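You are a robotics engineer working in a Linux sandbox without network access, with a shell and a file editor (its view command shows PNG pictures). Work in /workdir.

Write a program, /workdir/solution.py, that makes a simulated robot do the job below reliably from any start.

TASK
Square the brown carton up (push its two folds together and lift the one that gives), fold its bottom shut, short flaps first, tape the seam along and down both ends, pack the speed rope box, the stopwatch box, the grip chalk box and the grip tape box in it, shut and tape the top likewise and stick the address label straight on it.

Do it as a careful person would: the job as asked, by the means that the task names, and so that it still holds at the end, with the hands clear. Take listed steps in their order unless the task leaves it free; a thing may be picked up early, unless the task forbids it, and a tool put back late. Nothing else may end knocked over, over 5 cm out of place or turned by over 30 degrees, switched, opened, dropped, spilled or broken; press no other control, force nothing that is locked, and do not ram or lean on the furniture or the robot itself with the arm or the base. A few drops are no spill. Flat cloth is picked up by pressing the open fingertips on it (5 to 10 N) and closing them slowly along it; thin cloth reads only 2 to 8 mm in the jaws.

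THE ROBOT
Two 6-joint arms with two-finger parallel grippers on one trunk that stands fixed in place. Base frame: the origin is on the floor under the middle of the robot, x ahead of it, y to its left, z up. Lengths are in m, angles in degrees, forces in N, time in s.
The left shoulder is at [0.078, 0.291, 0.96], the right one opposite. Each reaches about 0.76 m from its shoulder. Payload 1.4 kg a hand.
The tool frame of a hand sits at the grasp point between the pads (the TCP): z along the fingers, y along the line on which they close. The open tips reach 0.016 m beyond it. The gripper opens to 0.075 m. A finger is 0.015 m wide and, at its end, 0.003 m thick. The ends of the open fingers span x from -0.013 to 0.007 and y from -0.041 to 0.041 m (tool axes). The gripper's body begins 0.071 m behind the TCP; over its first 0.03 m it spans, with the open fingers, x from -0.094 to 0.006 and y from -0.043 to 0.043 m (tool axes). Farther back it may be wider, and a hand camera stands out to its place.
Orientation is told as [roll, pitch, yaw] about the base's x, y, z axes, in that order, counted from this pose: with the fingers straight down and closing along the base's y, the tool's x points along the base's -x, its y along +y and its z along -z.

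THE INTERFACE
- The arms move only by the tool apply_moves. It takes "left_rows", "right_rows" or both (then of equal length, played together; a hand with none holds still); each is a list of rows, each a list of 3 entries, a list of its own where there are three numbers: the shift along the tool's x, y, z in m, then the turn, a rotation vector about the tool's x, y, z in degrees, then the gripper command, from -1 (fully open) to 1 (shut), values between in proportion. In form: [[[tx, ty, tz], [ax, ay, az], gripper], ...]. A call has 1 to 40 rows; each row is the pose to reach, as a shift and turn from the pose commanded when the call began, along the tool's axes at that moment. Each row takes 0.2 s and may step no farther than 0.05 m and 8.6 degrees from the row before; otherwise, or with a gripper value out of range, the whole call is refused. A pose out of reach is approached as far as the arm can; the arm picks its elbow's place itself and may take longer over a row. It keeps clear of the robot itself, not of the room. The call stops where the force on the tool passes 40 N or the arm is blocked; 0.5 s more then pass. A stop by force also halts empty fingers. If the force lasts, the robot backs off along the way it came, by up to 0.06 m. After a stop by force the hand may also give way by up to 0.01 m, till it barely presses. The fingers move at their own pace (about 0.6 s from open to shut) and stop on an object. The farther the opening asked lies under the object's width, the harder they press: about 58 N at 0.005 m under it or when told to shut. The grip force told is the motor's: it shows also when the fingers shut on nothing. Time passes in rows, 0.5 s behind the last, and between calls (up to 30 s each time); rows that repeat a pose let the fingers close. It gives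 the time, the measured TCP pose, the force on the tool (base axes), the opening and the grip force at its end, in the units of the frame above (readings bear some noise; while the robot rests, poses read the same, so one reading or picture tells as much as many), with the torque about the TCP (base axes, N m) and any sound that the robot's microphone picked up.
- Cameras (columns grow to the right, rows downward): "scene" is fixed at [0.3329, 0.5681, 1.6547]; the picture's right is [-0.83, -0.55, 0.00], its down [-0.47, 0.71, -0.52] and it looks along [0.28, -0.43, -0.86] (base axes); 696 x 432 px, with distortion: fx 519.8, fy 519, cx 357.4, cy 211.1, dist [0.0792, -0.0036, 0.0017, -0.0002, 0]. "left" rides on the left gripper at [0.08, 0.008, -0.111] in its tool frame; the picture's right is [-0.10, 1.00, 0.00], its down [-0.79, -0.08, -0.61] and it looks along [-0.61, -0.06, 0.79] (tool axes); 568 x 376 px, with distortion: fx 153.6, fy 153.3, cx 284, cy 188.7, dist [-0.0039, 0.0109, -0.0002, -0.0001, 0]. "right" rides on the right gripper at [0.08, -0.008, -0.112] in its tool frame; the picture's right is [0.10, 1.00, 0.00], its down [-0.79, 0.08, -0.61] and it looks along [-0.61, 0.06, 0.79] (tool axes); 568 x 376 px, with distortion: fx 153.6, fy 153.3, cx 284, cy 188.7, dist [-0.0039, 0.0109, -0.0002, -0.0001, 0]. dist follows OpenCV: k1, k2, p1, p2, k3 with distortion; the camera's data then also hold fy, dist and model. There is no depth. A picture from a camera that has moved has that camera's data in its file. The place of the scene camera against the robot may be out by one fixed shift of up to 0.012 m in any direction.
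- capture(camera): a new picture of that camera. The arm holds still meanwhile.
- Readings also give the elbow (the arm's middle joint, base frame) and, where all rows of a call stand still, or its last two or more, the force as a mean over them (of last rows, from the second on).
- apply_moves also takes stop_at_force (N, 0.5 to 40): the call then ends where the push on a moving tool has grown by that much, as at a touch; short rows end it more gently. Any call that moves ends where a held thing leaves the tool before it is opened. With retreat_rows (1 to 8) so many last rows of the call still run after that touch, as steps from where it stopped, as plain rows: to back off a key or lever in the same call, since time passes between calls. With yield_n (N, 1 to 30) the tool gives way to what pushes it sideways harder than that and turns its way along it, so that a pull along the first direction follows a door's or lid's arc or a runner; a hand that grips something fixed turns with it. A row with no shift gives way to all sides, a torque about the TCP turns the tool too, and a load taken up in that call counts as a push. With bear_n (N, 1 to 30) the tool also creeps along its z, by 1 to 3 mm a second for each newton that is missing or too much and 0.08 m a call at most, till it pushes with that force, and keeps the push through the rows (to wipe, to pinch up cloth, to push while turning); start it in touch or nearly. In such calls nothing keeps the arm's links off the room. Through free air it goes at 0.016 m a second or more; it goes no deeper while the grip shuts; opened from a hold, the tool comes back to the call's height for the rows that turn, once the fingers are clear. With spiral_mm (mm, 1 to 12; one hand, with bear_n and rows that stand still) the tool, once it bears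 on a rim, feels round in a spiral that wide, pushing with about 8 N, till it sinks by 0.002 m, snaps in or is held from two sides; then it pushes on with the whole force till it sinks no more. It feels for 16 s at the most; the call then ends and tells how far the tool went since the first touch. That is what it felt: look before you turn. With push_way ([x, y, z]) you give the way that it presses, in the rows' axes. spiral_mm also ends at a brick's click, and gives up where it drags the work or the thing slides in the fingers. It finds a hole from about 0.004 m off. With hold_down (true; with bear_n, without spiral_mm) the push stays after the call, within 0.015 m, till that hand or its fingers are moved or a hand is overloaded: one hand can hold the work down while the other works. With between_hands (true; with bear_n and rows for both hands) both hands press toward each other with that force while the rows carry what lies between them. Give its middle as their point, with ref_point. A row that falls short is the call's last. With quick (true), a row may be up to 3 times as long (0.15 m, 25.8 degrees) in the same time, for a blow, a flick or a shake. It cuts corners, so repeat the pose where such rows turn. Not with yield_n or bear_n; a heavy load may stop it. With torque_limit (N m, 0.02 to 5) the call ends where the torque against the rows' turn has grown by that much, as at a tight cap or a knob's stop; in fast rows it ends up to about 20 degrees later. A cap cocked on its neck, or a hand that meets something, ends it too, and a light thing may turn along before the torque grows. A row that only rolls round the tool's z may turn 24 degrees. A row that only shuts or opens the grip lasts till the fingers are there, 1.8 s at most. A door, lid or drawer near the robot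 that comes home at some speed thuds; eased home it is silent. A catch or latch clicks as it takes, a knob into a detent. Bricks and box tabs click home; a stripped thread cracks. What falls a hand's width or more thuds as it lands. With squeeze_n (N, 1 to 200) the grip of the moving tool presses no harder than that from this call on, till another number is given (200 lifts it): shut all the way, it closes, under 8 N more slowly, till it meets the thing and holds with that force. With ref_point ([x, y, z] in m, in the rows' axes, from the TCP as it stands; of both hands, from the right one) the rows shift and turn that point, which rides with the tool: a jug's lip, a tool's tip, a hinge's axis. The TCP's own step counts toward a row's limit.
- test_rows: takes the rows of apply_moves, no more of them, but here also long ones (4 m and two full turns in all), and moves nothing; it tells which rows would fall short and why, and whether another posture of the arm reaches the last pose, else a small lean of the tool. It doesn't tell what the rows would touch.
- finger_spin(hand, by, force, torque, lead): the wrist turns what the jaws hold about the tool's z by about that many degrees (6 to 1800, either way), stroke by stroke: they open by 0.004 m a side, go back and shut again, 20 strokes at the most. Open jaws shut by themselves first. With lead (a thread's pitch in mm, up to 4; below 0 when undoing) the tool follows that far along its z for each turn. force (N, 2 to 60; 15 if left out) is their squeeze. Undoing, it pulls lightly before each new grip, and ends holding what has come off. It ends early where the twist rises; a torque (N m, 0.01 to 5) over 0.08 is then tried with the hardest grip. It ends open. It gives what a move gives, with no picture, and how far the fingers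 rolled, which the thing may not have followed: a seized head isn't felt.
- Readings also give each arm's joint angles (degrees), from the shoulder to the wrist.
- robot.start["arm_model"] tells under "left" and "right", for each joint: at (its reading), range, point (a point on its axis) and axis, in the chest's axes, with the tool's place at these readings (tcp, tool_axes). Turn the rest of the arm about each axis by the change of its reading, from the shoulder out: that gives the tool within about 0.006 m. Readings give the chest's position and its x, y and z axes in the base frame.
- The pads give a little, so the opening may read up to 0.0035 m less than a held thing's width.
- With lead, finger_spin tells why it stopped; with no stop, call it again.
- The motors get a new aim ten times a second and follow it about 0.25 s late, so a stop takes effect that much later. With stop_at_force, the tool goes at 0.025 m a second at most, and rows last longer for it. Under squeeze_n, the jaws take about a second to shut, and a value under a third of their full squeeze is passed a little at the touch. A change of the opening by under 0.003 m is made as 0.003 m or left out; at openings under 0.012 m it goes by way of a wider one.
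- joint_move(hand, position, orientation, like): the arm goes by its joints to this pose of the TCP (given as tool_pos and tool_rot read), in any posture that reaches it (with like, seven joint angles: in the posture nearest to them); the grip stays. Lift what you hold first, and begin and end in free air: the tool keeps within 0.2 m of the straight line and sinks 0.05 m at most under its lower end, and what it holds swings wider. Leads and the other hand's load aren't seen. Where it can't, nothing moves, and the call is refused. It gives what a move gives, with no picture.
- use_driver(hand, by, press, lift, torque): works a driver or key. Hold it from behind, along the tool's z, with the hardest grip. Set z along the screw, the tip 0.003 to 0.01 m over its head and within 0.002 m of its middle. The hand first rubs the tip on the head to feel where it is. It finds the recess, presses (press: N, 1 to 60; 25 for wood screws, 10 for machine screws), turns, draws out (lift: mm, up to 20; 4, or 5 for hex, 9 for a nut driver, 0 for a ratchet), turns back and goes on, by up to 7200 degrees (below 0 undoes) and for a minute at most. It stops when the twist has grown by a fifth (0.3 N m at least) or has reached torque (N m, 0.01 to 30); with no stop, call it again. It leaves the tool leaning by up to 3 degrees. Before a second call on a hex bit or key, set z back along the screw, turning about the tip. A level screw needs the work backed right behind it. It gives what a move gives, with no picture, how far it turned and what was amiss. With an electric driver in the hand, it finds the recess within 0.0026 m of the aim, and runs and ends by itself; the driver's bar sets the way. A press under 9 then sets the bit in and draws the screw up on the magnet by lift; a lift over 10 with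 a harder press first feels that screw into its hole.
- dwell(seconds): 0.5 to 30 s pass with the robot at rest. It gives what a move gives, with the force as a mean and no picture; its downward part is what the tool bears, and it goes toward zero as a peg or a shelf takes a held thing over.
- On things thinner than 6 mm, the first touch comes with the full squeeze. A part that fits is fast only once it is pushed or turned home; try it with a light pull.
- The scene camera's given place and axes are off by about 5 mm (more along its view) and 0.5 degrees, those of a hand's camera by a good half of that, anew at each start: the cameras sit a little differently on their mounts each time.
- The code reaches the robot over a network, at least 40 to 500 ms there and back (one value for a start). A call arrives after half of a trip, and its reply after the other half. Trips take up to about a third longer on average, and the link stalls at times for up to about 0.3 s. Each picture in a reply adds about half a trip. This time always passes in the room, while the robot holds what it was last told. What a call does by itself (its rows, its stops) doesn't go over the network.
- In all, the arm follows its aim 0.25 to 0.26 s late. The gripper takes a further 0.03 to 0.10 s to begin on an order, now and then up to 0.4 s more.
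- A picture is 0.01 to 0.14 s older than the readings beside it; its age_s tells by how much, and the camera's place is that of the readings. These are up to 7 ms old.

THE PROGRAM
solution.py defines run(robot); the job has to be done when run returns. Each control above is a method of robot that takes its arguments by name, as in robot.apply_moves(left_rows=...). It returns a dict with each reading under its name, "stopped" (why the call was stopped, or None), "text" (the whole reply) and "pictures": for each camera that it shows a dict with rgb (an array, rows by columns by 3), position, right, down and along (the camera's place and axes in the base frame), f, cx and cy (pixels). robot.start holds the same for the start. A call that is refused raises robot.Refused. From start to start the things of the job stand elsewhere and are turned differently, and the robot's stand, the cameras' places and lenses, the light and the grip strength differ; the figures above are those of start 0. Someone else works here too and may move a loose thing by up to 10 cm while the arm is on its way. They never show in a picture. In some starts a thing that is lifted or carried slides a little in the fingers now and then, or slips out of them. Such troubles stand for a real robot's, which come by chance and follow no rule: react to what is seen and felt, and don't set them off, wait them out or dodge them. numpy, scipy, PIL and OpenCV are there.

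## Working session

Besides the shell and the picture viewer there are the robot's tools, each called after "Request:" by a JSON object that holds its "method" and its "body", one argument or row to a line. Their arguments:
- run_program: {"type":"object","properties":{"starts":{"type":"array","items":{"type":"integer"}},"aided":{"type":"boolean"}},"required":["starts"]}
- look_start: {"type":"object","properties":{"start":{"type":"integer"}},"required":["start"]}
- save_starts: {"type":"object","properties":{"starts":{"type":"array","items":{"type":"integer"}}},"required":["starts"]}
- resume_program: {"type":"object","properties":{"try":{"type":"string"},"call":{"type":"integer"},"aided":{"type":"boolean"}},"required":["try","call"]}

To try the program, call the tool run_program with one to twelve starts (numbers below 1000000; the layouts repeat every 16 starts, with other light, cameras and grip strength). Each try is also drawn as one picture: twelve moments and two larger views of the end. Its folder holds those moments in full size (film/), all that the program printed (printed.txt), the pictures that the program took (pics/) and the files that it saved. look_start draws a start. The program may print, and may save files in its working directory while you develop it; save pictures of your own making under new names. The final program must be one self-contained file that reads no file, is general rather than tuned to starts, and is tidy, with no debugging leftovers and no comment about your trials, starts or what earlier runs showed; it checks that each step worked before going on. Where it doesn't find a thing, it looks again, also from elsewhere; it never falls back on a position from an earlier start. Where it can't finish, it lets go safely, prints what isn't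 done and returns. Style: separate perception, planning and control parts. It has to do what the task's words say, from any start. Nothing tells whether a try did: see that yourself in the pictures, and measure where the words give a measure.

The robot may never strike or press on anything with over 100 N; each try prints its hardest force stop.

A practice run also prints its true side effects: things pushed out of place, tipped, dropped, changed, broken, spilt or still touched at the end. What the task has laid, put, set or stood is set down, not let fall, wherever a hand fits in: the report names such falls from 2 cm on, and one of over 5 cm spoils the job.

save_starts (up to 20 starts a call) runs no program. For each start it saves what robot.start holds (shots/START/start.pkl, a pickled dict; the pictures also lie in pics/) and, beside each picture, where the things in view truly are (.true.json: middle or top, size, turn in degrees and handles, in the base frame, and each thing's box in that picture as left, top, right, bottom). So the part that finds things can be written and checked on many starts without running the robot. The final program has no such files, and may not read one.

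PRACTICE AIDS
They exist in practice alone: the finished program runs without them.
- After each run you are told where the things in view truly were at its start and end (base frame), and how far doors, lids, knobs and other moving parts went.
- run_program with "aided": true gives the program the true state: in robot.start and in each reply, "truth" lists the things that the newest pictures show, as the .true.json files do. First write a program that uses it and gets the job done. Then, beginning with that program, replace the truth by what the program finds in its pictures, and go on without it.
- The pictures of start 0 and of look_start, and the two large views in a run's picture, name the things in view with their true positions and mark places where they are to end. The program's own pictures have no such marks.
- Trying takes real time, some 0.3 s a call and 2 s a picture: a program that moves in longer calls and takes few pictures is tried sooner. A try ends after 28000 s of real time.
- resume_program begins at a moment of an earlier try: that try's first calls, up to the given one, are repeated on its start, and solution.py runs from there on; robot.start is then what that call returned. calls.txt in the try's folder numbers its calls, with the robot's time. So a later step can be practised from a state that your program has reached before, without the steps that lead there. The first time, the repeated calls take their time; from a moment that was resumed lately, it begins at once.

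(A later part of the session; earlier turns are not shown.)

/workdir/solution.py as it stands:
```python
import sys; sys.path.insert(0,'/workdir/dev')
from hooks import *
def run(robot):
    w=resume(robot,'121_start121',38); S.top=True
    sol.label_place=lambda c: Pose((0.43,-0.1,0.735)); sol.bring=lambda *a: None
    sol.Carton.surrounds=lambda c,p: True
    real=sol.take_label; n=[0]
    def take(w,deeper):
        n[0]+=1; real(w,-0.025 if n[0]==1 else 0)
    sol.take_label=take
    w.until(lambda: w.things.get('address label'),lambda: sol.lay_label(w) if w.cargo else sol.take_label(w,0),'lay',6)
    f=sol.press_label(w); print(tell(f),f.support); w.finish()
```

```bash
cd /workdir/dev; sed -n 1,630p src/40_skills.py
```

```text
# =====================================================================================
# The job: moving the carton about
# =====================================================================================

UPSIDE_DOWN = MAT + 0.124
SHUT_FLAPS = dict.fromkeys(range(4), 90)
ASIDE = 0.061
SEALING_TURNS = 0, -5, 5, -10, 10


def mat_front(worker):
    return worker.things["mat"].pose.p[0] - MAT_SIZE[0] / 2


def mat_right(worker):
    return worker.things["mat"].pose.p[1] - MAT_SIZE[1] / 2


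def bring(worker, wish, needs, move, turns=(0,), content=0.8):
    """Moves the carton, by move(worker, goal), until it stands about as well for needs(carton) as it can."""
    planner = worker.planner
    if planner.merit("carton", worker.carton, needs) > content:
        return
    goal = planner.station("carton", wish, needs, turns)
    best = planner.merit("carton", goal, needs)

    def there():
        distance, angle = worker.carton.pose.gap(goal.pose)
        close, near = distance < 0.012 and angle < 3, distance < 0.03 and angle < 7
        return close or near and planner.merit("carton", worker.carton, needs) > best - 0.25

    try:
        worker.until(there, lambda: move(worker, goal), "move the carton", 5)
    except Failed:
        if planner.merit("carton", worker.carton, needs) < min(0, best - 0.5):
            raise


def glide_poses(worker, goal):
    """The carton's poses, closely spaced, on a free way to its goal."""
    path = [worker.carton.pose] + worker.planner.glide("carton", worker.carton, goal)
    return [a.blend(b, t) for a, b in zip(path, path[1:]) for t in np.linspace(0, 1, 2 + int(a.gap(b)[1] / 6))[1:]]


def drag_flat(worker, goal):
    """Slides the flat carton under two fingertips, through 30 degrees at the most."""
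    hands, start = worker.hands, worker.carton.pose
    poses = [pose for pose in glide_poses(worker, goal) if start.gap(pose)[1] < 31]
    across = rz(wrap(start.yaw - poses[-1].yaw) / 2) @ Y
    spots = {hand: start.local(start.p + 0.003 * Z - 0.085 * side * across) for hand, side in SIDE.items()}

    def pressing(pose, before=None):
        pulls = {hand: pose.at(spot) - (before or pose).at(spot) for hand, spot in spots.items()}
        return {hand: fingertip_on(hand, pose.at(spots[hand]), 2.2 * pull / (np.linalg.norm(pull) + 0.001) - 4 * Z)
                for hand, pull in pulls.items()}

    worker.go(**shifted(pressing(start), 0.09 * Z))
    worker.confirm("carton", *HANDS)
    hands.together(shifted(pressing(start), 0.01 * Z), pressing(start), speed=0.06, rest=2)
    for before, pose in zip([start] + poses, poses):
        hands.together(pressing(before.blend(pose, 0.1), before), pressing(pose, before), speed=0.05, rest=0)
    hands.together(pressing(poses[-1]), shifted(pressing(poses[-1]), FREE), shifted(pressing(poses[-1]), 0.09 * Z), speed=0.08)
    worker.look("carton", worker.carton.but(pose=poses[-1]), worker.carton)


def farthest_hold(worker, goal, holds):
    """The first of those holds that take the carton farthest toward its goal, and the carton's poses on that way."""
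    arms, carton, path = worker.hands.arms, worker.carton, glide_poses(worker, goal)

    def within_reach(hold):
        def reached(pose):
            ways = hold(carton.but(pose=pose))
            return all(arms[hand].reaches(way.pose + rise * Z) > -3 for hand, way in ways.items() for rise in (0, 0.01))
        return list(itertools.takewhile(reached, [carton.pose] + path))[1:]

    hold = max(holds, key=lambda hold: len(within_reach(hold)))
    if not within_reach(hold):
        raise Failed("the carton is out of reach")
    return hold, within_reach(hold)


def tow(worker, goal, holds, weight):
    """Draws the open carton by a flap, and takes some of its weight off the mat."""
    hands, carton = worker.hands, worker.carton
    hold, poses = farthest_hold(worker, goal, holds)
    (hand, way), = hold(carton).items()
    if hand not in worker.pinching:
        worker.pinch(hand, way.pose, 0.06 * Z, squeeze=50 if weight > Carton.WEIGHT else 30)
    worker.park(OTHER[hand])
    grasp, lift = carton.pose.inverse() @ hands.target(hand), 0.004 * Z * (weight > 0)
    hands.load[hand] = weight, grasp.local(FREE) * (weight <= Carton.WEIGHT)
    hands.move(hand, *[Way(pose @ grasp + lift, push=FREE) for pose in [carton.pose] + poses], speed=0.05, spin=20)
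    hands.load[hand] = None
    hands.move(hand, poses[-1] @ grasp, rest=2)
    worker.things["carton"] = carton.but(pose=poses[-1])
    worker.unpinch(hand, 0.06 * Z)
    worker.look("carton", worker.carton, carton)


def tow_upright(worker, goal):
    tow(worker, goal, TOWING_HOLDS, 2 if worker.packed else Carton.WEIGHT)


def take_by_the_sides(worker, hold):
    """Brings both fingertips to the walls; hold(share of the force, gap) gives their waypoints."""
    hands = worker.hands
    worker.go(**shifted(hold(0, 0.04), 0.05 * Z))
    hands.together(hold(0, 0.015), speed=0.08)
    hands.together(hold(0, 0), hold(1, 0), speed=0.04, rest=2)


def leave_the_sides(worker, hold):
    worker.hands.load.update(left=None, right=None)
    worker.hands.together(hold(1, 0), hold(0.55, 0), hold(0, 0), shifted(hold(0, 0.03), FREE), speed=0.035)
    worker.hands.together(shifted(hold(0, 0.05), 0.06 * Z))


def slide_by_the_sides(worker, goal):
    """Shifts the shut carton between two fingertips; more lightly if an arm has been taken for blocked."""
    hands, carton = worker.hands, worker.carton
    hold, poses = farthest_hold(worker, goal, SLIDING_HOLDS)
    weight = carton.WEIGHT + sum(box.WEIGHT for box in worker.packed.values())

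    def holding(pose, share, gap):
        return hold(carton.but(pose=pose), share * 0.8 ** min(2, hands.times_blocked), gap)

    take_by_the_sides(worker, functools.partial(holding, carton.pose))
    hands.load.update(left=(weight / 2, TIP), right=(weight / 2, TIP))
    hands.together(*[holding(pose + 0.005 * Z, 1, 0) for pose in [carton.pose] + poses], speed=0.05, spin=20)
    worker.things["carton"] = carton.but(pose=poses[-1])
    leave_the_sides(worker, functools.partial(holding, poses[-1]))
    worker.look("carton", worker.carton, carton)


# =====================================================================================
# The job: moving the boxes about
# =====================================================================================

def box_at(worker, name, x, y, yaw):
    box = worker.things[name]
    return box.but(pose=Pose((x, y, MAT + box.size[2] / 2), rz(yaw)))


def drag_box(worker, name, spot):
    """Draws a box that cannot be gripped where it lies toward a spot, with a fingertip on its top."""
    hands, box, plan = worker.hands, worker.things[name], worker.planner.drag(name, spot)
    if not plan:
        raise Failed(f"the {name} is out of reach")
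    hand, touch, goal = plan
    back, shift = 0.04 * Z - 0.04 * (box.pose @ touch).R[:, 2], goal.pose.p - box.pose.p
    worker.go(**{hand: Way(box.pose @ touch, SHUT) + back})
    touch = Way(worker.confirm(name, hand).pose @ touch, SHUT)
    hands.move(hand, touch + 0.01 * Z, touch.pushing(-4 * Z), speed=0.05, rest=2)
    hands.move(hand, Way(push=2.5 * unit(shift) - 4 * Z), touch.pose + shift, Way(push=FREE), speed=0.03)
    hands.move(hand, touch + (shift + 0.015 * Z), touch + (shift + back))
    worker.look(name, goal, box, hands=[hand])


def lay_box_down(worker, name, holds):
    """Sets a box that stands on its end down so far tipped that it sinks onto its face."""
    planner, box = worker.planner, worker.things[name]
    wish = box_at(worker, name, min(box.pose.p[0], 0.45), box.pose.p[1], box.pose.yaw)

    def needs(there):
        way = Way(there.tipped(55 * side).pose @ grasp.pose, grasp.jaws)
        return [there, there.tipped(90 * side)], [{hand: way}, {hand: way + 0.03 * Z}]

    for (_, hand, grasp), side in itertools.product(holds[:6], (-1, 1)):
        goal = planner.station(name, wish, needs, range(-60, 61, 30))
        if planner.merit(name, goal, needs) > 0.3:
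            break
    else:
        raise Failed(f"there is no room to lay the {name} down")
    worker.pick(hand, name, grasp, box.size[1], box.squeeze)
    worker.carry(hand, goal.tipped(55 * side), grasp.jaws)
    worker.look(name, goal.other_forms()[0].put(*goal.tipped(90 * side).pose.p[:2], goal.pose.yaw))


def ferry(worker, name, spot):
    """Moves a box to this spot if one grasp will do for it, and else nearer. An awkward grasp that failed is not tried again."""
    planner, box = worker.planner, worker.things[name]
    holds = planner.box_holds(name)
    if not holds or name in worker.fumbled and holds[0][0] < 0.6 and planner.drag(name, spot):
        worker.fumbled.discard(name)
        return drag_box(worker, name, spot)
    if box.stands_on_end():
        return lay_box_down(worker, name, holds)

    def needs(hand, grasp):
        return lambda there: ([there], [{hand: Way(there.pose @ grasp.pose, grasp.jaws)}])

    def nearer(hand):
        grasp = next(grasp for _, holder, grasp in holds if holder == hand)
        x, y, _ = box.pose.blend(spot.pose, min(1, 0.24 / (box.pose.gap(spot.pose)[0] + 0.001))).p
        return hand, grasp, planner.station(name, box_at(worker, name, x, y, box.pose.yaw), needs(hand, grasp),
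                                            (0, -20, 20, -40, 40), 0.18)

    for _, hand, grasp in holds:
        goal = max((spot, spot.varied(0, 0, 180)), key=lambda there: planner.merit(name, there, needs(hand, grasp)))
        if abs(grasp.pose.R[1, 1]) > 0.999 and planner.merit(name, goal, needs(hand, grasp)) > 0.4:
            break
    else:
        hand, grasp, goal = min(map(nearer, sorted({hand for _, hand, _ in holds})),
                                key=lambda move: move[2].pose.gap(spot.pose)[0])
    worker.fumbled.add(name)
    worker.pick(hand, name, grasp, box.size[1], box.squeeze)
    worker.carry(hand, goal, grasp.jaws)
    worker.fumbled.discard(name)
    worker.look(name, hands=[hand], views=[worker.picture(hand)])


def shift_box(worker, name, spot, will_do, tries):
    """Ferries a box toward spot() until will_do(box)."""
    def done():
        box = worker.things[name]
        return name in worker.packed or box and not box.stands_on_end() and will_do(box)

    worker.until(done, lambda: worker.put_back(*worker.cargo) if worker.cargo else ferry(worker, name, spot()),
                 f"move the {name}", tries)


def make_room(worker, wish, needs, turns):
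    """Moves boxes to the left if they keep the carton from a good place, or would be hard to reach behind it."""
    planner, middle = worker.planner, worker.things["mat"].pose.p[1]

    def at_hand(box):
        return box.pose.p[1] > middle and (box.pose.p[1] > 0.05 or any(hold[1] == "left" for hold in planner.box_holds(box.name)))

    behind = [name for name in Box.KINDS if not at_hand(worker.things[name])]
    for names in [behind] + [behind + [name] for name in Box.KINDS if name not in behind] + [list(Box.KINDS)]:
        place = planner.without(*names).station("carton", wish, needs, turns)
        if planner.without(*names).merit("carton", place, needs) > 0.65:
            break
    room = planner.room_for(*needs(place))

    def aside(box):
        return [box], [{"left": Way(box.pose @ box_grasp(box, 0, 0.02, 0), WIDE, loose=True)}], room + (0, 0, 0, 0.01)

    def spot(name):
        x, y, _ = worker.things[name].pose.p
        wish = box_at(worker, name, np.clip(x, 0.36, 0.52), max(y + 0.08, middle + 0.3), 0)
        return planner.station(name, wish, aside, (0, 30, -30, 60, -60, 90), 0.18)

    def will_do(box):
        return at_hand(box) and clearance(room, Blocks(box.hull())) > 0.01

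    for name in names:
        with contextlib.suppress(Failed):
            shift_box(worker, name, functools.partial(spot, name), will_do, 5)
        if worker.cargo:
            worker.put_back(*worker.cargo)


# =====================================================================================
# The job: squaring the carton up and standing it on its head
# =====================================================================================

def squaring_needs(carton):
    tube = carton.sheared(80, 3)
    first, second = Squaring(carton), Squaring(tube)
    alone = [{"right": second.overbending(135)}, {"right": Erecting(tube, tube).approach()[0]}]
    return [carton, carton.sheared(130, 3)], [first.around(True), first.raising(75), second.raising(95), *alone]


def take_by_the_folds(worker):
    """The right fingertip feels for the mat, but only skims it on its way to the fold: pressed down, it would jam."""
    hands = worker.hands
    worker.go(**shifted(Squaring(worker.carton).around(), 0.12 * Z))
    carton = worker.confirm("carton", *HANDS)
    squaring = Squaring(carton)
    hands.together(shifted(squaring.around(), 0.015 * Z))
    hands.settle(*HANDS)
    hands.together(shifted(squaring.around(), -0.002 * Z), squaring.around(pressed=True), speed=0.03, rest=2)
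    squaring = Squaring(carton.but(pose=carton.pose - (0.007 + hands.lag("left") @ squaring.along) * squaring.along))
    skimming = squaring.fold(squaring.start) + np.clip(0.001 - hands.lag("right")[2], -0.002, 0) * squaring.flat * Z
    hands.move("right", Way(push=FREE), skimming, squaring.fold(squaring.start, -Z), speed=0.03, rest=2)
    return squaring


def lead_fold(hands, squaring, start, goal, force=4.0, rest=1):
    shears = np.linspace(start, goal, 2 + int(abs(goal - start) / 4))[1:]
    hands.together(*[squaring.raising(shear, force) for shear in shears], speed=0.04, rest=rest)
    if np.linalg.norm(hands.lag("right")) > 0.028:
        raise Failed("the fingers slipped off the folds")


def leave_the_fold(hands, squaring, start, goal):
    hands.move("right", *[squaring.fold(shear, gap=0.003) for shear in np.linspace(start, goal, 10)[1:]], speed=0.04)
    hands.move("right", Way(hands.target("right"), 0.045) + (0.02 * squaring.along + 0.03 * Z))


def break_open(worker):
    """While the carton only tilts and does not open, the fingertips stay as far apart as they were."""
    hands, squaring = worker.hands, take_by_the_folds(worker)
    lead, flat = functools.partial(lead_fold, hands, squaring), squaring.FLAT

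    def span():
        return np.linalg.norm(hands.pose("left").at(TIP) - hands.pose("right").at(TIP))

    hands.together(*[squaring.raising(flat, force) for force in np.arange(2, 9, 0.5)], speed=0.04)
    for force in (15, 21, 27):
        lead(flat, flat, 9)
        squaring.floor -= (hands.lag("left") + hands.lag("right")) @ squaring.along / 2 * squaring.along
        lead(flat, flat, 9)
        wide = span()
        lead(flat, 10, 9)
        lead(10, 10, force, rest=3)
        lead(10, 38, force)
        if span() < wide - 0.01:
            lead(38, 78)
            leave_the_fold(hands, squaring, 78, 35)
            break
        lead(38, flat, 8)
    else:
        lead(flat, flat, 0)
    hands.move("left", Way(push=FREE), squaring.stop(0.03) + 0.05 * Z)
    worker.look("carton", *worker.carton.sheared(30, 3).likely_upsets())
< truncated lines 320-347 >
...0, -8, 8, 16))
    erecting = Erecting(lying, standing)
    worker.park("left")
    worker.go(right=erecting.approach()[0])
    hands.move("right", *erecting.approach()[1:], speed=0.05, rest=2)
    worker.close_on_flap("right", 8, 0.045)
    hands.load["right"] = 0.7, FREE
    hands.move("right", *erecting.ways()[:2], speed=0.06, keeps=0.08)
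    worker.close_on_flap("right", 20, 0.03)
    hands.move("right", *erecting.ways()[2:], speed=0.08, rest=2, keeps=0.2)
    hands.load["right"] = None
    hands.move("right", Way(), rest=2)
    worker.look("carton", standing, lying)


def square_up(worker):
    flat, turns = worker.carton, (0, -10, 10, -20, 20)
    wish = flat.varied(0, 0, wrap(-90 - flat.pose.yaw) * 0.7)
    make_room(worker, wish, squaring_needs, turns)

    def act():
        if worker.carton.shear < 15:
            bring(worker, wish, squaring_needs, drag_flat, turns, 0.6)
            break_open(worker)
        else:
            (overbend_folds if worker.carton.shear < 66 else stand_on_its_head)(worker)

    worker.until(lambda: worker.carton.stands(), act, "square the carton up", 14)


# =====================================================================================
# The job: folding the flaps
# =====================================================================================

def look_at_flaps(worker, expected):
    """Looks at the carton, whose flaps should now stand at these angles, or else about where they were."""
    carton = worker.carton
    ranges = {wall: (min(angle, carton.upper[wall]) - 10, min(90, max(angle, carton.upper[wall]) + 20))
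              for wall, angle in expected.items()}
    return worker.look("carton", carton.folded(expected), carton, flaps=ranges)


def swing(hands, pushes, start, goal, holder=None, most=0.5):
    """Turns flaps step by step, pushing the harder the more they lag, and returns how far they went.

    A hand that holds the carton pushes back."""
    sign, angles, moments = np.sign(goal - start), dict.fromkeys(pushes, start), dict.fromkeys(pushes, 0.15)
    holding = hands.push[holder][:3] if holder else None
    for _ in range(int(abs(goal - start) / 10) + 8):
        pace = min(sign * goal, sign * np.mean(list(angles.values())) + 14)
        ahead = {hand: sign * min(pace, sign * angle + 14) for hand, angle in angles.items()}
        ways = {hand: push.way(ahead[hand], moments[hand]) for hand, push in pushes.items()}
        if holder:
            ways[holder] = Way(push=holding - ways[OTHER[holder]].push * (1, 1, 0))
        hands.together(ways, speed=0.04)
        for hand, push in pushes.items():
            angles[hand] = push.angle(hands.pose(hand), ahead[hand])
            moments[hand] = np.clip(moments[hand] + 0.008 * sign * (ahead[hand] - angles[hand]), 0.1, most)
        held_up = max(np.linalg.norm(hands.lag(hand)) for hand in pushes) > 0.03
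        if held_up or all(sign * (goal - angle) < 5 for angle in angles.values()):
            break
    return angles


def crease_short_flap(worker, hand):
    """One hand holds the open tube by a long flap; the other overbends a short flap, so that it stays about shut.

    Until a short flap stands between the long ones, a push at its middle would shear the tube: it begins at the held wall."""
    hands, holder, wall, held = worker.hands, OTHER[hand], 1 - SIDE[hand], 2 + SIDE[hand]
    if holder not in worker.pinching:
        worker.pinch(holder, side_pinch(worker.carton, holder, held), 0.06 * Z, WIDE, 20)
        hands.move(holder, Way(push=-2 * Z))
    if hand in worker.pinching:
        worker.unpinch(hand, 0.06 * Z - 0.02 * SIDE[hand] * Y, (0.015, 0.03, 0.045, 0.06))
        worker.look("carton")
    carton = worker.carton
    square, start, aside = carton.sheared(90, held), carton.upper[wall], max(carton.upper[::2]) < 25
    push = short_flap_push(square, hand)
    first = short_flap_push(carton.sheared(85, held), hand, ASIDE) if aside else push

    def ease_off(path, *angles):
        hands.together(*[{hand: path.way(angle), holder: Way(push=-2 * Z)} for angle in angles], speed=0.05)

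    worker.go(**{hand: first.way(start, gap=0.06, beyond=0.04 * (start < 30))})
    hands.move(hand, first.way(start, gap=0.018), speed=0.06)
    hands.settle(hand)
    if aside:
        if swing(hands, {hand: first}, start, 50, holder, 0.4)[hand] < 33:
            ease_off(first, start)
            hands.move(hand, first.way(start, gap=0.04))
            return let_tube_relax(worker, holder)
        start = 26
        ease_off(first, 35, start)
        hands.move(hand, first.way(start, gap=0.012), push.way(start, gap=0.012), speed=0.06, rest=2)
    swing(hands, {hand: push}, start, 140, holder)
    ease_off(push, 110, 90, 75)
    hands.move(hand, push.way(70, gap=0.06))
    worker.things["carton"] = square
    look_at_flaps(worker, {wall: 80})


def let_tube_relax(worker, holder):
    """Lifted off the mat, a tube that has been sheared too far springs back."""
    hands, carton = worker.hands, worker.carton
    hands.move(holder, Way(hands.target(holder)) + 0.02 * Z, Way(hands.target(holder), push=-2 * Z), speed=0.05, rest=2)
    worker.look("carton", *[carton.sheared(shear, 2 - SIDE[holder]) for shear in (80, 90, 100)], flaps={0: (0, 20), 2: (0, 20)})


def press_top_short_flaps(worker):
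    """The hands fold the short flaps against each other; on one that is folded already, a hand holds the carton in place."""
    hands, pushes = worker.hands, top_short_flap_pushes(worker.carton)
    starts = {hand: worker.carton.upper[1 - SIDE[hand]] for hand in HANDS}
    holder = next((hand for hand in HANDS if starts[hand] > 45), None)
    worker.go(**{hand: push.way(starts[hand], gap=0.025) + 0.06 * Z for hand, push in pushes.items()})
    hands.together({hand: push.way(starts[hand], gap=0.012) for hand, push in pushes.items()}, speed=0.06, rest=2)
    hands.settle(*HANDS, within=0.004)
    if holder:
        hands.move(holder, pushes[holder].way(80, 0.15), pushes[holder].way(105, 0.3), speed=0.04)
    swing(hands, {hand: push for hand, push in pushes.items() if hand != holder}, min(starts.values()), 128, holder)
    hands.together(*[flaps_pushed(pushes, angle) for angle in (105, 85, 70)], speed=0.05)
    hands.together(flaps_pushed(pushes, 65, gap=0.05))
    look_at_flaps(worker, {0: 74, 2: 74})


def turned_flap(carton, wall, angle):
    pose = end_pinch(carton, wall, angle)
    return Way(pose, push=-4 * Z * (angle > 0), at=pose.local(carton.pose.at(-0.075, 0, 0.05)))


def end_pinching(carton, wall):
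    """The left hand's pose at the end of a long flap as it stands, and from where it comes."""
    angle = carton.upper[wall]
    back = 0.045 * carton.hinge(wall).R @ rx(-angle) @ Z - 0.03 * carton.pose.R[:, 0] * (angle > -30)
    return end_pinch(carton, wall, angle), back


def turn_long_flap(worker, wall, bend):
    """The left hand turns a long flap over the short ones and keeps hold; for the first, the right hand holds these down."""
    hands, carton, start = worker.hands, worker.carton, worker.carton.upper[wall]
    worker.pinch("left", *end_pinching(carton, wall))
    if start < -10:
        hands.move("left", *[turned_flap(carton, wall, angle) for angle in np.linspace(start, 0, 6)[1:]], spin=20, rest=2)
    if wall == 1:
        worker.things["carton"] = carton.folded({wall: max(start, 0)})
        worker.go(right=presser(carton) + 0.1 * Z)
        hands.move("right", presser(carton) + 0.03 * Z, presser(carton).pushing(-3 * Z), speed=0.06, rest=3)
    for angles in ((5, 10, 20), (30, 40), (50, 56, bend)):
        hands.move("left", *[turned_flap(carton, wall, max(angle, start)) for angle in angles], spin=20, rest=3)
    if wall == 1:
        hands.move("right", presser(carton) + (0.02 * Z - 0.01 * carton.pose.R[:, 1]), presser(carton) + 0.08 * Z, speed=0.08)
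    worker.things["carton"] = carton.folded({wall: bend})


def crease_long_flap(worker, wall):
    """Let go, a long flap springs back by half of its greatest bend."""
    hands, carton = worker.hands, worker.carton
    turn_long_flap(worker, wall, 68)
    if wall == 1:
        hands.move("right", presser(carton) + (0.1 * Z - 0.15 * carton.pose.R[:, 1]), speed=0.08)
    hands.move("left", turned_flap(carton, wall, 38).pushing(FREE), spin=25, rest=2)
    worker.unpinch("left", 0.02 * Z - 0.055 * carton.pose.R[:, 0], (0.012, 0.025))
    worker.things["carton"] = carton
    look_at_flaps(worker, {wall: 34, 0: 86, 2: 86})


def crease_spread_flap(worker):
    """A flap that has been spread springs back so far that it has to be shut all the way, to keep the short flaps down.

    The right fingertip takes it over from the left hand."""
    hands, carton, push = worker.hands, worker.carton, covering_push(worker.carton)
    turn_long_flap(worker, 1, 60)
    hands.move("right", push.way(57, gap=0.03), push.way(57), push.way(57, 0.18), speed=0.06, rest=2)
    worker.unpinch("left", off_the_end(carton, hands.target("left")), (0.012,))
    hands.move("right", push.way(70, 0.3), push.way(80, 0.35), push.way(92, 0.48), speed=0.04, rest=2)
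    hands.move("right", push.way(70, 0.1), push.way(50), push.way(30), push.way(30, gap=0.02, beyond=0.04), speed=0.05)
    worker.things["carton"] = carton
    look_at_flaps(worker, {1: 28, 0: 84, 2: 84})


def flap_shutting(carton, hand):
    """A fingertip's way from above to a creased long flap, and on with it until it is shut."""
    push, start = long_flap_pushes(carton)[hand], min(carton.upper[2 + SIDE[hand]], 70) - 3
    shutting = [push.way(start + share * (92 - start), 0.5 * share) for share in np.linspace(0.1, 1, 6)]
    return [push.way(start, gap=0.015) + 0.04 * Z, push.way(start, gap=0.012)] + shutting


def flap_scooping(carton):
    """The right fingertip's way in under the last flap."""
    push, angle = long_flap_pushes(carton)["right"], carton.upper[3]
    return [push.way(angle - 38, beyond=0.04), push.way(angle - 38), push.way(angle - 15)]


def crease_last_flap(worker):
    """The right fingertip brings the last flap up and over; the left one presses the first flap shut and so holds the carton."""
    hands, carton, pushes = worker.hands, worker.carton, long_flap_pushes(worker.carton)
    (above, before, touching, *shutting), (outside, under, at) = flap_shutting(carton, "left"), flap_scooping(carton)
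    worker.go(left=above, right=outside)
    hands.together({"left": before, "right": under}, {"left": touching, "right": at}, speed=0.05)
    swing(hands, {"right": pushes["right"]}, min(carton.upper[3] - 15, -20), -5, most=0.25)
    hands.move("left", *shutting, speed=0.04, rest=2)
    if hands.lag("left")[2] > 0.008 or swing(hands, {"right": pushes["right"]}, -5, 88, most=0.45)["right"] < 65:
        raise Failed("the flap did not go down")
    hands.together(flaps_pushed(pushes, 92, 0.48), speed=0.04, rest=3)
    hands.together(flaps_pushed(pushes, 70, 0.1), flaps_pushed(pushes, 50), flaps_pushed(pushes, 30), speed=0.05)
    hands.together(shifted(flaps_pushed(pushes, 28, gap=0.03), 0.02 * Z))
    look_at_flaps(worker, {1: 37, 3: 31})


def press_long_flaps(worker):
    hands, pushes = worker.hands, long_flap_pushes(worker.carton)
    start = min(worker.carton.upper[1::2]) - 3
    worker.go(**shifted(flaps_pushed(pushes, start, gap=0.015), 0.04 * Z))
    hands.together(flaps_pushed(pushes, start, gap=0.012), speed=0.06, rest=2)
    for angle, moment in ((start + 7, 0.1), (max(45, start + 15), 0.25), (60, 0.32), (75, 0.33), (92, 0.4)):
        hands.together(flaps_pushed(pushes, angle, moment), speed=0.04)
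    hands.together(flaps_pushed(pushes, 70), flaps_pushed(pushes, 50), speed=0.05)
    hands.together(shifted(flaps_pushed(pushes, 45, gap=0.03), 0.02 * Z))
    look_at_flaps(worker, {1: 48, 3: 48})


def taping_needs(carton):
    taping = Taping(carton, GUN_TAPING_GRASP)
    first, second = [Taping.APPROACH[1], Taping.FIRST_HALF[-1]], [Taping.SECOND_HALF[1], Taping.LAST_WALL[-1], Taping.CUT[-1]]
    guns = [Gun(taping.way(*row).pose @ GUN_TAPING_GRASP.inverse()) for row in Taping.APPROACH + Taping.leaving(62)[:1]]
    return [carton] + guns, taping.moments(second, steadying(carton)) + taping.moments(first, astride(carton, 90))


def sealing_needs(carton, bend):
    shapes, moments = taping_needs(carton)
    moments += [{"left": Way(end_pinch(carton, 1, angle), SHUT), "right": presser(carton)} for angle in (0, bend)]
    return shapes, moments + [flaps_pushed(long_flap_pushes(carton), angle) for angle in (28, 92)]


def sealing_place(worker):
    return worker.carton.put(max(0.487, mat_front(worker) + 0.09), -0.065, -31)


def crease_bottom_flaps(worker):
    for wall in (1, 3):
        worker.until(lambda: worker.carton.upper[wall] > 18, lambda: crease_long_flap(worker, wall), "fold a long flap")


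def crease_top_flaps(worker):
    worker.until(lambda: worker.carton.upper[1] > 18, lambda: crease_spread_flap(worker), "fold a long flap")
    worker.until(lambda: worker.carton.upper[3] > 22, lambda: crease_last_flap(worker), "fold the last flap")


def fold_bottom(worker):
    for hand, side in SIDE.items():
        worker.until(lambda: worker.carton.upper[1 - side] > 62, lambda: crease_short_flap(worker, hand), "fold a short flap", 5)

    def hold(carton):
        return {"left": Way(side_pinch(carton, "left", 3), SHUT)}

    def needs(carton):
        shapes, moments = sealing_needs(carton, 68)
        return shapes, moments + [{"left": Way(end_pinch(carton, 3, angle), SHUT)} for angle in (0, 68)] + [hold(carton)]

    bring(worker, sealing_place(worker), needs, functools.partial(tow, holds=[hold], weight=0), SEALING_TURNS, 1)
    crease_bottom_flaps(worker)
    worker.until(lambda: min(worker.carton.upper[1::2]) > 41, lambda: press_long_flaps(worker), "press the long flaps down")


def top_folding_needs(carton):
    shapes, moments = sealing_needs(carton, 60)
    short, (spread, back), turned = top_short_flap_pushes(carton), end_pinching(carton, 1), end_pinch(carton, 1, 60)
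    moments += [flaps_pushed(short, 0, gap=0.012), flaps_pushed(short, 128), {"left": Way(spread, SHUT)},
                {"left": Way(spread, 0.05) + back}]
    moments += [{"left": Way(turned) + shift, "right": covering_push(carton).way(57)}
                for shift in (FREE, off_the_end(carton, turned))]
    moments += [{"left": astride(carton, 25, True), "right": long_flap_pushes(carton)["right"].way(90)}]
    return shapes, moments + [{"right": way} for way in flap_scooping(carton)[:2] + [Way(towing_pinch(carton), SHUT)]]


def fold_top(worker):
    bring(worker, sealing_place(worker), top_folding_needs, tow_upright, SEALING_TURNS, 1)
    worker.until(lambda: min(worker.carton.upper[::2]) > 50, lambda: press_top_short_flaps(worker), "fold the short flaps")
    crease_top_flaps(worker)


# =====================================================================================
# The job: taping
# =====================================================================================
```

```bash
cd /workdir/dev; sed -n 630,1041p src/40_skills.py; cat src/60_job.py
```

```text
GUN_JAWS, GUN_HANDLE = 0.06, 0.0217


def take_gun(worker, grasp):
    if "right" not in worker.cargo:
        worker.pick("right", "tape gun", Way(grasp, GUN_JAWS), GUN_HANDLE, 200, -(worker.things["tape gun"].pose @ grasp).R[:, 2])


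def put_gun(worker, place):
    worker.carry("right", place, GUN_JAWS)
    worker.look("tape gun", hands=["right"], views=[worker.picture("right")])


def gun_needs(gun, *grasps):
    grasps = grasps or (GUN_TAPING_GRASP, GUN_TAPING_GRASP @ Pose(-0.09 * Z))
    return [gun], [{"right": Way(gun.pose @ grasp, GUN_JAWS)} for grasp in (GUN_CARRYING_GRASP, *grasps)]


def gun_station(worker, gun, turns, *grasps):
    """A place beside the mat at which the gun can be held in several ways."""
    wish = gun.put(max(min(gun.pose.p[0], 0.46), mat_front(worker) + 0.08), min(gun.pose.p[1], mat_right(worker) - 0.14), 58)
    return worker.planner.station("tape gun", wish, lambda there: gun_needs(there, *grasps), turns)


def shift_gun(worker, place, what):
    """If the gun has to be taken in a way that will not do for this place, it is set down and taken anew on the way."""
    arm = worker.hands.arms["right"]

    def there():
        gun = worker.things["tape gun"]
        return gun is not None and gun.pose.gap(place.pose)[0] < 0.015 and gun.pose.gap(place.pose)[1] < 8

    def act():
        if "right" not in worker.cargo:
            take_gun(worker, gun_grasp(arm, worker.things["tape gun"]))
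        grasp = worker.cargo["right"].grasp
        direct = arm.reaches(place.pose @ grasp) > -2
        put_gun(worker, place if direct else gun_station(worker, place, range(-120, 31, 15), grasp))

    worker.until(there, act, what, 5)


def lay_gun_ready(worker):
    """Turns the gun on the table, so that the hand can take it the other way round."""
    gun = worker.things["tape gun"]
    if worker.planner.merit("tape gun", gun, gun_needs) < 0.5:
        shift_gun(worker, gun_station(worker, gun, (0, -6, 6, -12, 12)), "lay the tape gun ready")


def bring_flaps_together(worker):
    """Flaps that stand too far apart for the left hand's span are brought down one after the other."""
    hands, carton, start = worker.hands, worker.carton, min(worker.carton.upper[1], 70) - 3
    above, *shutting = flap_shutting(carton, "right")
    worker.go(right=above)
    hands.move("right", *shutting, speed=0.04, rest=2)
    if np.linalg.norm(hands.lag("right")) > 0.014:
        raise Failed("the fingertip slipped off the flap")
    worker.things["carton"] = carton.folded({3: 90})
    worker.go(left=astride(carton, start, True) + (0.04 * Z + 0.01 * carton.pose.R[:, 1]))
    hands.move("left", astride(carton, start, True) + 0.008 * carton.pose.R[:, 1], speed=0.05)
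    hands.move("left", *[astride(carton, start + share * (90 - start), True, 7 * share) for share in np.linspace(0, 1, 8)],
               speed=0.04, rest=2)
    hands.follow(left=[Way(push=holding_down(carton))], right=[Way(push=FREE)], rest=2)
    hands.move("right", long_flap_pushes(carton)["right"].way(90, gap=0.05) + 0.03 * Z, speed=0.08)


def press_flaps_together(worker):
    hands, carton = worker.hands, worker.carton
    start = min(np.mean(carton.upper[1::2]), 80) - 3
    worker.go(left=astride(carton, start) + 0.04 * Z)
    hands.move("left", astride(carton, start) + 0.005 * Z, speed=0.05)
    stages = ((45, 0.15), (55, 0.3), (65, 0.55), (75, 0.75), (85, 0.9), (90, 1))
    hands.move("left", *[astride(carton, max(angle, start)).pushing(share * holding_down(carton)) for angle, share in stages],
               speed=0.04, rest=3)


def hold_flaps_shut(worker):
    (press_flaps_together if min(worker.carton.upper[1::2]) > 40 else bring_flaps_together)(worker)
    held_up = worker.hands.lag("left")[2] < -0.012
    if held_up or min(worker.look("carton", worker.carton.folded(SHUT_FLAPS), flaps={1: (0, 90), 3: (0, 90)}).upper[1::2]) < 78:
        raise Failed("the long flaps did not go down")


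def run_gun_along(worker):
    """The tape rips as it unrolls, about once in 27 mm, and snaps when it is cut. Returns whether it was laid in one piece."""
    hands, carton = worker.hands, worker.carton

    def play(force, *stages):
        for rows in stages:
            hands.together(*taping.moments(rows, Way(push=force)), speed=0.04, rest=2)

    def sounds():
        heard, hands.heard = hands.heard, []
        return [sound for sound in heard if sound in ("rip", "snap")]

    worker.go(right=Taping(carton, worker.cargo["right"].grasp).way(*Taping.APPROACH[0]))
    taping = Taping(carton, worker.check_cargo("right", [worker.picture(hand) for hand in HANDS]))
    sounds()
    play(holding_down(carton), Taping.APPROACH, Taping.FIRST_WALL[:1], Taping.FIRST_WALL[1:])
    if sounds()[-1:] != ["rip"]:
        raise Failed("the tape did not stick")
    play(holding_down(carton), Taping.FIRST_HALF)
    over, beside = hands.target("left"), steadying(carton)
    back, up, aside = [over + carton.pose.R @ step for step in ((-0.02, 0, 0.004), (-0.035, 0.01, 0.018), (-0.035, 0.055, 0.025))]
    hands.move("left", Way(push=0.15 * holding_down(carton)), Way(back, push=FREE), up, Way(aside, SHUT), beside + 0.025 * Z,
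               speed=0.08)
    hands.move("left", beside.pushing(FREE), beside, speed=0.05, rest=2)
    play(beside.push, Taping.SECOND_HALF, Taping.LAST_WALL[:3], Taping.LAST_WALL[3:])
    in_one_piece = sounds()[:7] == ["rip"] * 7
    for row in Taping.CUT:
        play(beside.push, [row])
        if "snap" in sounds():
            break
    play(beside.push, Taping.leaving(row[2]))
    hands.move("left", Way(push=FREE), beside + 0.06 * Z)
    return in_one_piece


def tape_seam(worker, crease_flaps):
    """The tape counts as laid once it has both sounded and looked right."""
    tries, heard, seen = itertools.count(), False, False

    def lay_tape():
        bring(worker, sealing_place(worker), taping_needs, slide_by_the_sides, SEALING_TURNS, 0.6 if next(tries) else 0)
        crease_flaps(worker)
        lay_gun_ready(worker)
        worker.park("right")
        hold_flaps_shut(worker)
        take_gun(worker, GUN_TAPING_GRASP)
        worker.hands.shift("right", 0.06 * Z, rest=2)
        return run_gun_along(worker)

    def put_gun_down():
        if "right" in worker.cargo:
            worker.park("left")
            put_gun(worker, worker.cargo["right"].origin)

    def act():
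        nonlocal heard, seen
        put_gun_down()
        heard = heard or lay_tape()
        put_gun_down()
        heard = seen = heard and worker.sees_tape()

    worker.until(lambda: seen, act, "tape the seam", 5)
    worker.things["carton"] = worker.carton.folded(SHUT_FLAPS).but(taped=True)


def tape_bottom(worker):
    tape_seam(worker, crease_bottom_flaps)


def tape_top(worker):
    tape_seam(worker, crease_top_flaps)


def return_gun(worker):
    shift_gun(worker, worker.homes["tape gun"], "put the tape gun back")


# =====================================================================================
# The job: turning the carton over and packing it
# =====================================================================================

def turned_over(carton):
    """The carton that rests on its shut end, seen from its other end."""
    return Carton(carton.pose @ Pose(FREE, ry(180)), 180 - carton.shear, lower=(90,) * 4)


def tumbling_needs(carton):
    shapes, moments = [], []
    while carton.pose.R[2, 2] > -0.7:
        tumble = Tumble(carton, carton)
        shapes += [tumble.turned(0), tumble.turned(45)]
        moments += [tumble.hold(angle) for angle in (0, 90)]
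        carton = tumble.turned(90)
    upright = turned_over(carton)
    moments += [flaps_pushed(spreading_pushes(upright), angle) for angle in (0, -124)]
    return shapes + [upright.folded({1: -110, 3: -110})], moments


def tumbling_place(worker):
    carton = worker.carton
    x, y, _ = vec(max(0.45, mat_front(worker) + 0.075), -0.07, 0) - carton.pose.at(Tumble.CENTRE)
    return carton.varied(x, y, -carton.heading)


def tumble_once(worker):
    hands, carton = worker.hands, worker.carton
    tumble = Tumble(carton, worker.planner.station("carton", tumbling_place(worker), tumbling_needs))
    take_by_the_sides(worker, functools.partial(tumble.hold, 0, 0))
    hands.load.update(left=(0.45, TIP), right=(0.45, TIP))
    hands.together(*[tumble.hold(angle, 0.012) for angle in (0, 10, 20, 30, 40, 50, 60, 70, 80, 85)], speed=0.06, rest=2)
    worker.things["carton"] = tumble.turned(90)
    leave_the_sides(worker, functools.partial(tumble.hold, 90, 0))
    worker.look("carton", tumble.turned(90), tumble.turned(0), carton)


def spread_long_flaps(worker):
    hands, pushes = worker.hands, spreading_pushes(worker.carton)
    start = max(worker.carton.upper[1::2])
    worker.go(**flaps_pushed(pushes, start, gap=0.002, beyond=0.067))
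    hands.together(flaps_pushed(pushes, start, gap=0.009, beyond=0.027), flaps_pushed(pushes, start, gap=0.009), speed=0.05)
    swing(hands, pushes, start, -124)
    hands.together(flaps_pushed(pushes, -100, 0.1), flaps_pushed(pushes, -75), flaps_pushed(pushes, -60),
                   flaps_pushed(pushes, -60, gap=0.03, beyond=0.017), speed=0.05)
    look_at_flaps(worker, {1: -62, 3: -62})


def turn_over(worker):
    bring(worker, tumbling_place(worker), tumbling_needs, slide_by_the_sides, content=1)
    worker.until(lambda: worker.carton.pose.R[2, 2] < -0.9, lambda: tumble_once(worker), "turn the carton over", 5)
    worker.things["carton"] = turned_over(worker.carton)
    worker.until(lambda: max(worker.carton.upper[1::2]) < -45, lambda: spread_long_flaps(worker), "spread the long flaps")


def taking_needs(box):
    way = Way(box.pose @ Packing.grasp(box), WIDE)
    return [box], [{"right": way}]


def handing_needs(box):
    shapes, moments = taking_needs(box)
    return shapes, moments + [{"left": Way(box.pose @ box_grasp(box, 0, 0.02, -15), WIDE)}]


def facing_ahead(box):
    return box.put(*box.pose.p[:2], wrap(box.pose.yaw, 180))


def hand_over(worker, name):
    """Brings a box to where the right hand can take it as it is to be packed."""
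    def spot():
        wish = box_at(worker, name, max(0.38, mat_front(worker) + 0.05), worker.carton.pose.p[1] + 0.235, 0)
        return worker.planner.station(name, wish, handing_needs, (0, 15, 30, -15))

    shift_box(worker, name, spot, lambda box: worker.planner.merit(name, facing_ahead(box), taking_needs) > 0.25, 8)


def take_box(worker, name):
    hand_over(worker, name)
    if name not in worker.packed:
        box = worker.things[name] = facing_ahead(worker.things[name])
        worker.pick("right", name, Way(Packing.grasp(box), WIDE), box.size[1], box.squeeze)
        worker.hands.shift("right", 0.03 * Z)


def put_in(worker):
    hands, cargo = worker.hands, worker.cargo["right"]
    worker.go(right=Packing(worker.carton, worker.packed).descent(cargo.thing, cargo.grasp)[0])
    views = [worker.picture("right"), worker.view("left", worker.carton.corners(), [])]
    packing = Packing(worker.look("carton", hands=["left"], views=views), worker.packed)
    *above, floor = packing.descent(cargo.thing, worker.check_cargo("right", views))
    worker.park("left")
    hands.move("right", *above, speed=0.08, rest=2)
    hands.settle("right")
    hands.lower("right", floor)
    worker.release("right", None)
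    on_others = hands.pose("right").p[2] > floor.pose.p[2] + 0.015
    worker.stow(cargo.thing.but(pose=packing.place(cargo.thing, 0.035 * on_others)))
    hands.set_jaws("right", cargo.width + 0.011)
    hands.move("right", Way(hands.target("right")) + 0.025 * Z, *packing.way_out())
    worker.look_inside()


def shove_rope(worker):
    hands, packing = worker.hands, Packing(worker.carton, worker.packed)
    ways = packing.shove()
    worker.pinch("left", packing_pinch(worker.carton), 0.05 * Z)
    worker.go(right=ways[0])
    hands.move("right", *ways[1:3], speed=0.06, rest=2)
    hands.move("right", *ways[3:5], speed=0.03, rest=2)
    hands.move("right", ways[5], *packing.way_out(0.012))
    worker.unpinch("left", 0.04 * Z + 0.04 * worker.carton.pose.R[:, 1])
    worker.look_inside()


def part_boxes(worker):
    """Opens the jaws between two boxes, to make room for the last."""
    hands, packing = worker.hands, Packing(worker.carton, worker.packed)
    above, between = packing.parting()
    worker.go(right=packing.way_out()[-1])
    worker.park("left")
    hands.move("right", Way(jaws=SHUT), packing.way_out()[0], above, speed=0.08, rest=3)
    hands.settle("right")
    if packing.gap()[1] > 0.01 and hands.lower("right", between):
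        hands.set_jaws("right", *np.arange(0.015, 0.076, 0.006))
        hands.move("right", Way(jaws=0.05))
    hands.move("right", *packing.way_out())
    worker.look_inside()


def packing_needs(carton):
    packing, moments = Packing(carton), [{"right": Way(towing_pinch(carton), SHUT)}]
    for name in Packing.ORDER[:3]:
        box = Box(name, carton.pose)
        moments += [{"right": packing.descent(box, Packing.grasp(box))[k]} for k in (1, -1)]
    return [carton], moments + [{"right": way, "left": Way(packing_pinch(carton), SHUT)} for way in packing.shove()[2:5:2]]


def pack(worker):
    def packing():
        return Packing(worker.carton, worker.packed)

    def place_carton():
        wish = worker.carton.put(max(0.42, mat_front(worker) + 0.06), max(mat_right(worker) + 0.11, -0.26), 0)
        bring(worker, wish, packing_needs, tow_upright, (0, 8, -8, 16), 1)
        return worker.carton.pose

    def act():
        nonlocal place
        if max(np.divide(worker.carton.pose.gap(place), (0.035, 12))) > 1:
            if worker.cargo:
                worker.put_back(*worker.cargo)
            place = place_carton()
        put_in(worker) if worker.cargo else take_box(worker, name)

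    place = place_carton()
    for name in itertools.filterfalse(lambda name: name in worker.packed, Packing.ORDER * 2):  # twice, should one get out again
        with contextlib.suppress(Failed):  # without room on the floor, a box comes to rest on the others
            if name == Packing.CHALK:
                worker.until(lambda: packing().room_beside_rope() > 0.094, lambda: shove_rope(worker),
                             "shove the rope to the wall")
            if name == Packing.WATCH:
                worker.until(lambda: packing().gap()[1] > 0.072, lambda: part_boxes(worker), "part the boxes", 2)
        worker.until(lambda: name in worker.packed, act, f"pack the {name}", 8)


# =====================================================================================
# The job: the label
# =====================================================================================

def label_taking(label):
    """The right hand at the label that stands out of the feeder, and on its way back."""
    stages = ((0, 0), (0.02, 0.003), (0.05, 0.008), (0.09, 0.02))
    return [Way(label.pose @ label_grasp(25) + label.pose.R @ (-far, 0, high), SHUT) for far, high in stages]


def labelling_needs(worker, carton):
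    place, taking = label_place(carton), [{"right": way} for way in label_taking(worker.things["label feeder"].label())]
    laying = {"right": Way(place @ label_grasp(35), SHUT), "left": label_press(place)}
    return [carton], [laying, side_hold(carton)], worker.planner.room_for([], taking)


def take_label(worker, deeper):
    hands, back = worker.hands, -worker.things["label feeder"].pose.R[:, 0]
    worker.go(right=Way(label_taking(worker.things["label feeder"].label())[0].pose, 0.03) + (0.05 * back + 0.06 * Z))
    label = worker.confirm("label feeder", "right").label()
    at, *away = label_taking(label)
    worker.descend("right", at.pose - deeper * back, 0.045 * back)
    hands.grip("right", 15)
    worker.cargo["right"] = Cargo("address label", label, label_grasp(0), width=0)
    hands.move("right", *away, speed=0.03, rest=2, keeps=0)


def show_label(worker):
    """The label is too thin to be felt, so it is held up to the other hand's camera. Returns two views that show it."""
    shown, views = Label(label_shown(worker.carton)), []
    worker.go(right=Way(shown.pose @ worker.cargo["right"].grasp, loose=True))
    for k in range(4):
        views.append(worker.view("left", np.vstack([shown.corners()] * 4 + [worker.carton.corners()[:32]]), [], views,
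                                 shown.pose.R[:, 2]))
        if k and worker.sees_cargo("right", views[-2:]):
            return views[-2:]
    worker.release("right", None)
    raise Failed("the label is not in the fingers")


def lay_label(worker):
    """The left fingertip tacks the label's free end down before the jaws let go."""
    hands, tilt = worker.hands, label_grasp(35) @ label_grasp(0).inverse()
    place = label_place(worker.look("carton", hands=["left"], views=show_label(worker)))
    pose = place @ tilt @ worker.cargo["right"].grasp + 0.008 * Z
    worker.go(right=Way(pose + 0.045 * Z, loose=True))
    worker.go(left=label_press(place) + (0.05 * Z + 0.06 * Y))
    worker.descend("right", pose, 0.035 * Z)
    hands.move("left", label_press(place) + 0.02 * Z, label_press(place), Way(push=-5 * Z), speed=0.05, rest=3)
    worker.release("right", Label(place))
    hands.set_jaws("right", 0.012)
    hands.move("right", pose - 0.036 * place.R[:, 0], speed=0.03)
    hands.shift("right", 0.08 * Z - 0.03 * Y)
    worker.park("right")


def press_label(worker):
    hands, place = worker.hands, worker.things["address label"].pose
    if hands.target("left").gap(label_press(place).pose)[0] > 0.03:
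        worker.go(left=label_press(place) + 0.04 * Z)
    for x, y in ((0, 0), (-0.028, 0.015), (-0.028, -0.015), (0.03, -0.015), (0.03, 0.015)):
        hands.move("left", Way(push=FREE), Way(hands.target("left")) + 0.012 * Z, label_press(place, x, y) + 0.012 * Z,
                   label_press(place, x, y), Way(push=-5 * Z), speed=0.05, rest=2)
    hands.move("left", Way(push=FREE), label_press(place) + 0.07 * Z)
    return worker.look("address label")


def stick_label(worker):
    pressed, depths = [], itertools.chain((0, 0.003), itertools.repeat(0.006))

    def act():
        lay_label(worker) if worker.cargo else take_label(worker, next(depths))

    def laid():
        label = worker.things.get("address label")
        return label is not None and worker.carton.surrounds(label.pose.p) and label.pose.p[2] > worker.carton.pose.p[2] + 0.04

    wish = worker.carton.put(*worker.carton.pose.p[:2], 0)
    bring(worker, wish, functools.partial(labelling_needs, worker), slide_by_the_sides, (0, -10, 10, -20, 20), 0.8)
    worker.until(laid, act, "lay the label on", 9)
    worker.until(lambda: pressed, lambda: pressed.append(press_label(worker)), "press the label down", 2)
    if abs(wrap(pressed[0].pose.yaw - worker.carton.heading, 180)) > 6:
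        raise Failed("the label is not straight")


# =====================================================================================
# The job as a whole
# =====================================================================================

STEPS = (("finding the things", Worker.survey), ("squaring the carton up", square_up), ("folding the bottom shut", fold_bottom),
         ("taping the bottom", tape_bottom), ("turning the carton over", turn_over), ("packing the boxes", pack),
         ("folding the top shut", fold_top), ("taping the top", tape_top), ("putting the tape gun back", return_gun),
         ("sticking the label on", stick_label))


def run(robot):
    worker = Worker(robot)
    for k, (_, step) in enumerate(STEPS):
        try:
            step(worker)
        except Exception as trouble:
            print(f"Stopped: {trouble}. Not done: {', '.join(what for what, _ in STEPS[k:])}.")
            break
    worker.finish()
```

```bash
cd /workdir; ls; ls runs 2>/dev/null | tail -5; ls -d */ | head -30; cat dev/r.sh; cat dev/pics.py | head -30
```

```text
dev
pics
runs
shots
solution.py
start0
v
120_start127
120_start128
121_start120
121_start121
122_start121
dev/
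pics/
runs/
shots/
start0/
v/
#!/bin/bash
# r.sh run call first_step [last_step] [name] [before-code]
cat > /workdir/solution.py <<F
import sys; sys.path.insert(0,'/workdir/dev')
from hooks import *
def run(robot):
    w=resume(robot,'$1',$2,${5:-None}); S.aid=${AID:-False}
    def before():
        ${6:-pass}
    steps(w,$3,${4:-99},before)
F
"""pics.py RUN first last [cols]: the pictures of the captures between two calls"""
import sys,glob,os,re
from PIL import Image,ImageDraw
d=sorted(glob.glob('/workdir/runs/'+sys.argv[1]+'*'))[-1]; a,b=int(sys.argv[2]),int(sys.argv[3]); cols=int(sys.argv[4]) if len(sys.argv)>4 else 3
caps=[int(l.split()[0]) for l in open(d+'/calls.txt') if 'capture' in l]
fs=sorted(glob.glob(d+'/pics/*.png'),key=lambda f:int(os.path.basename(f).split('_')[0])); fs=fs[len(fs)-len(caps):]
sel=[(c,f) for c,f in zip(caps,fs) if a<=c<=b]; im=Image.new('RGB',(568*cols,376*-(-len(sel)//cols)))
for k,(c,f) in enumerate(sel):
    i=Image.open(f).rotate(180); ImageDraw.Draw(i).text((4,4),f'{c} {os.path.basename(f)}',fill='yellow'); im.paste(i,(k%cols*568,k//cols*376))
im.save('/workdir/v/a.png'); print([c for c,_ in sel])
```

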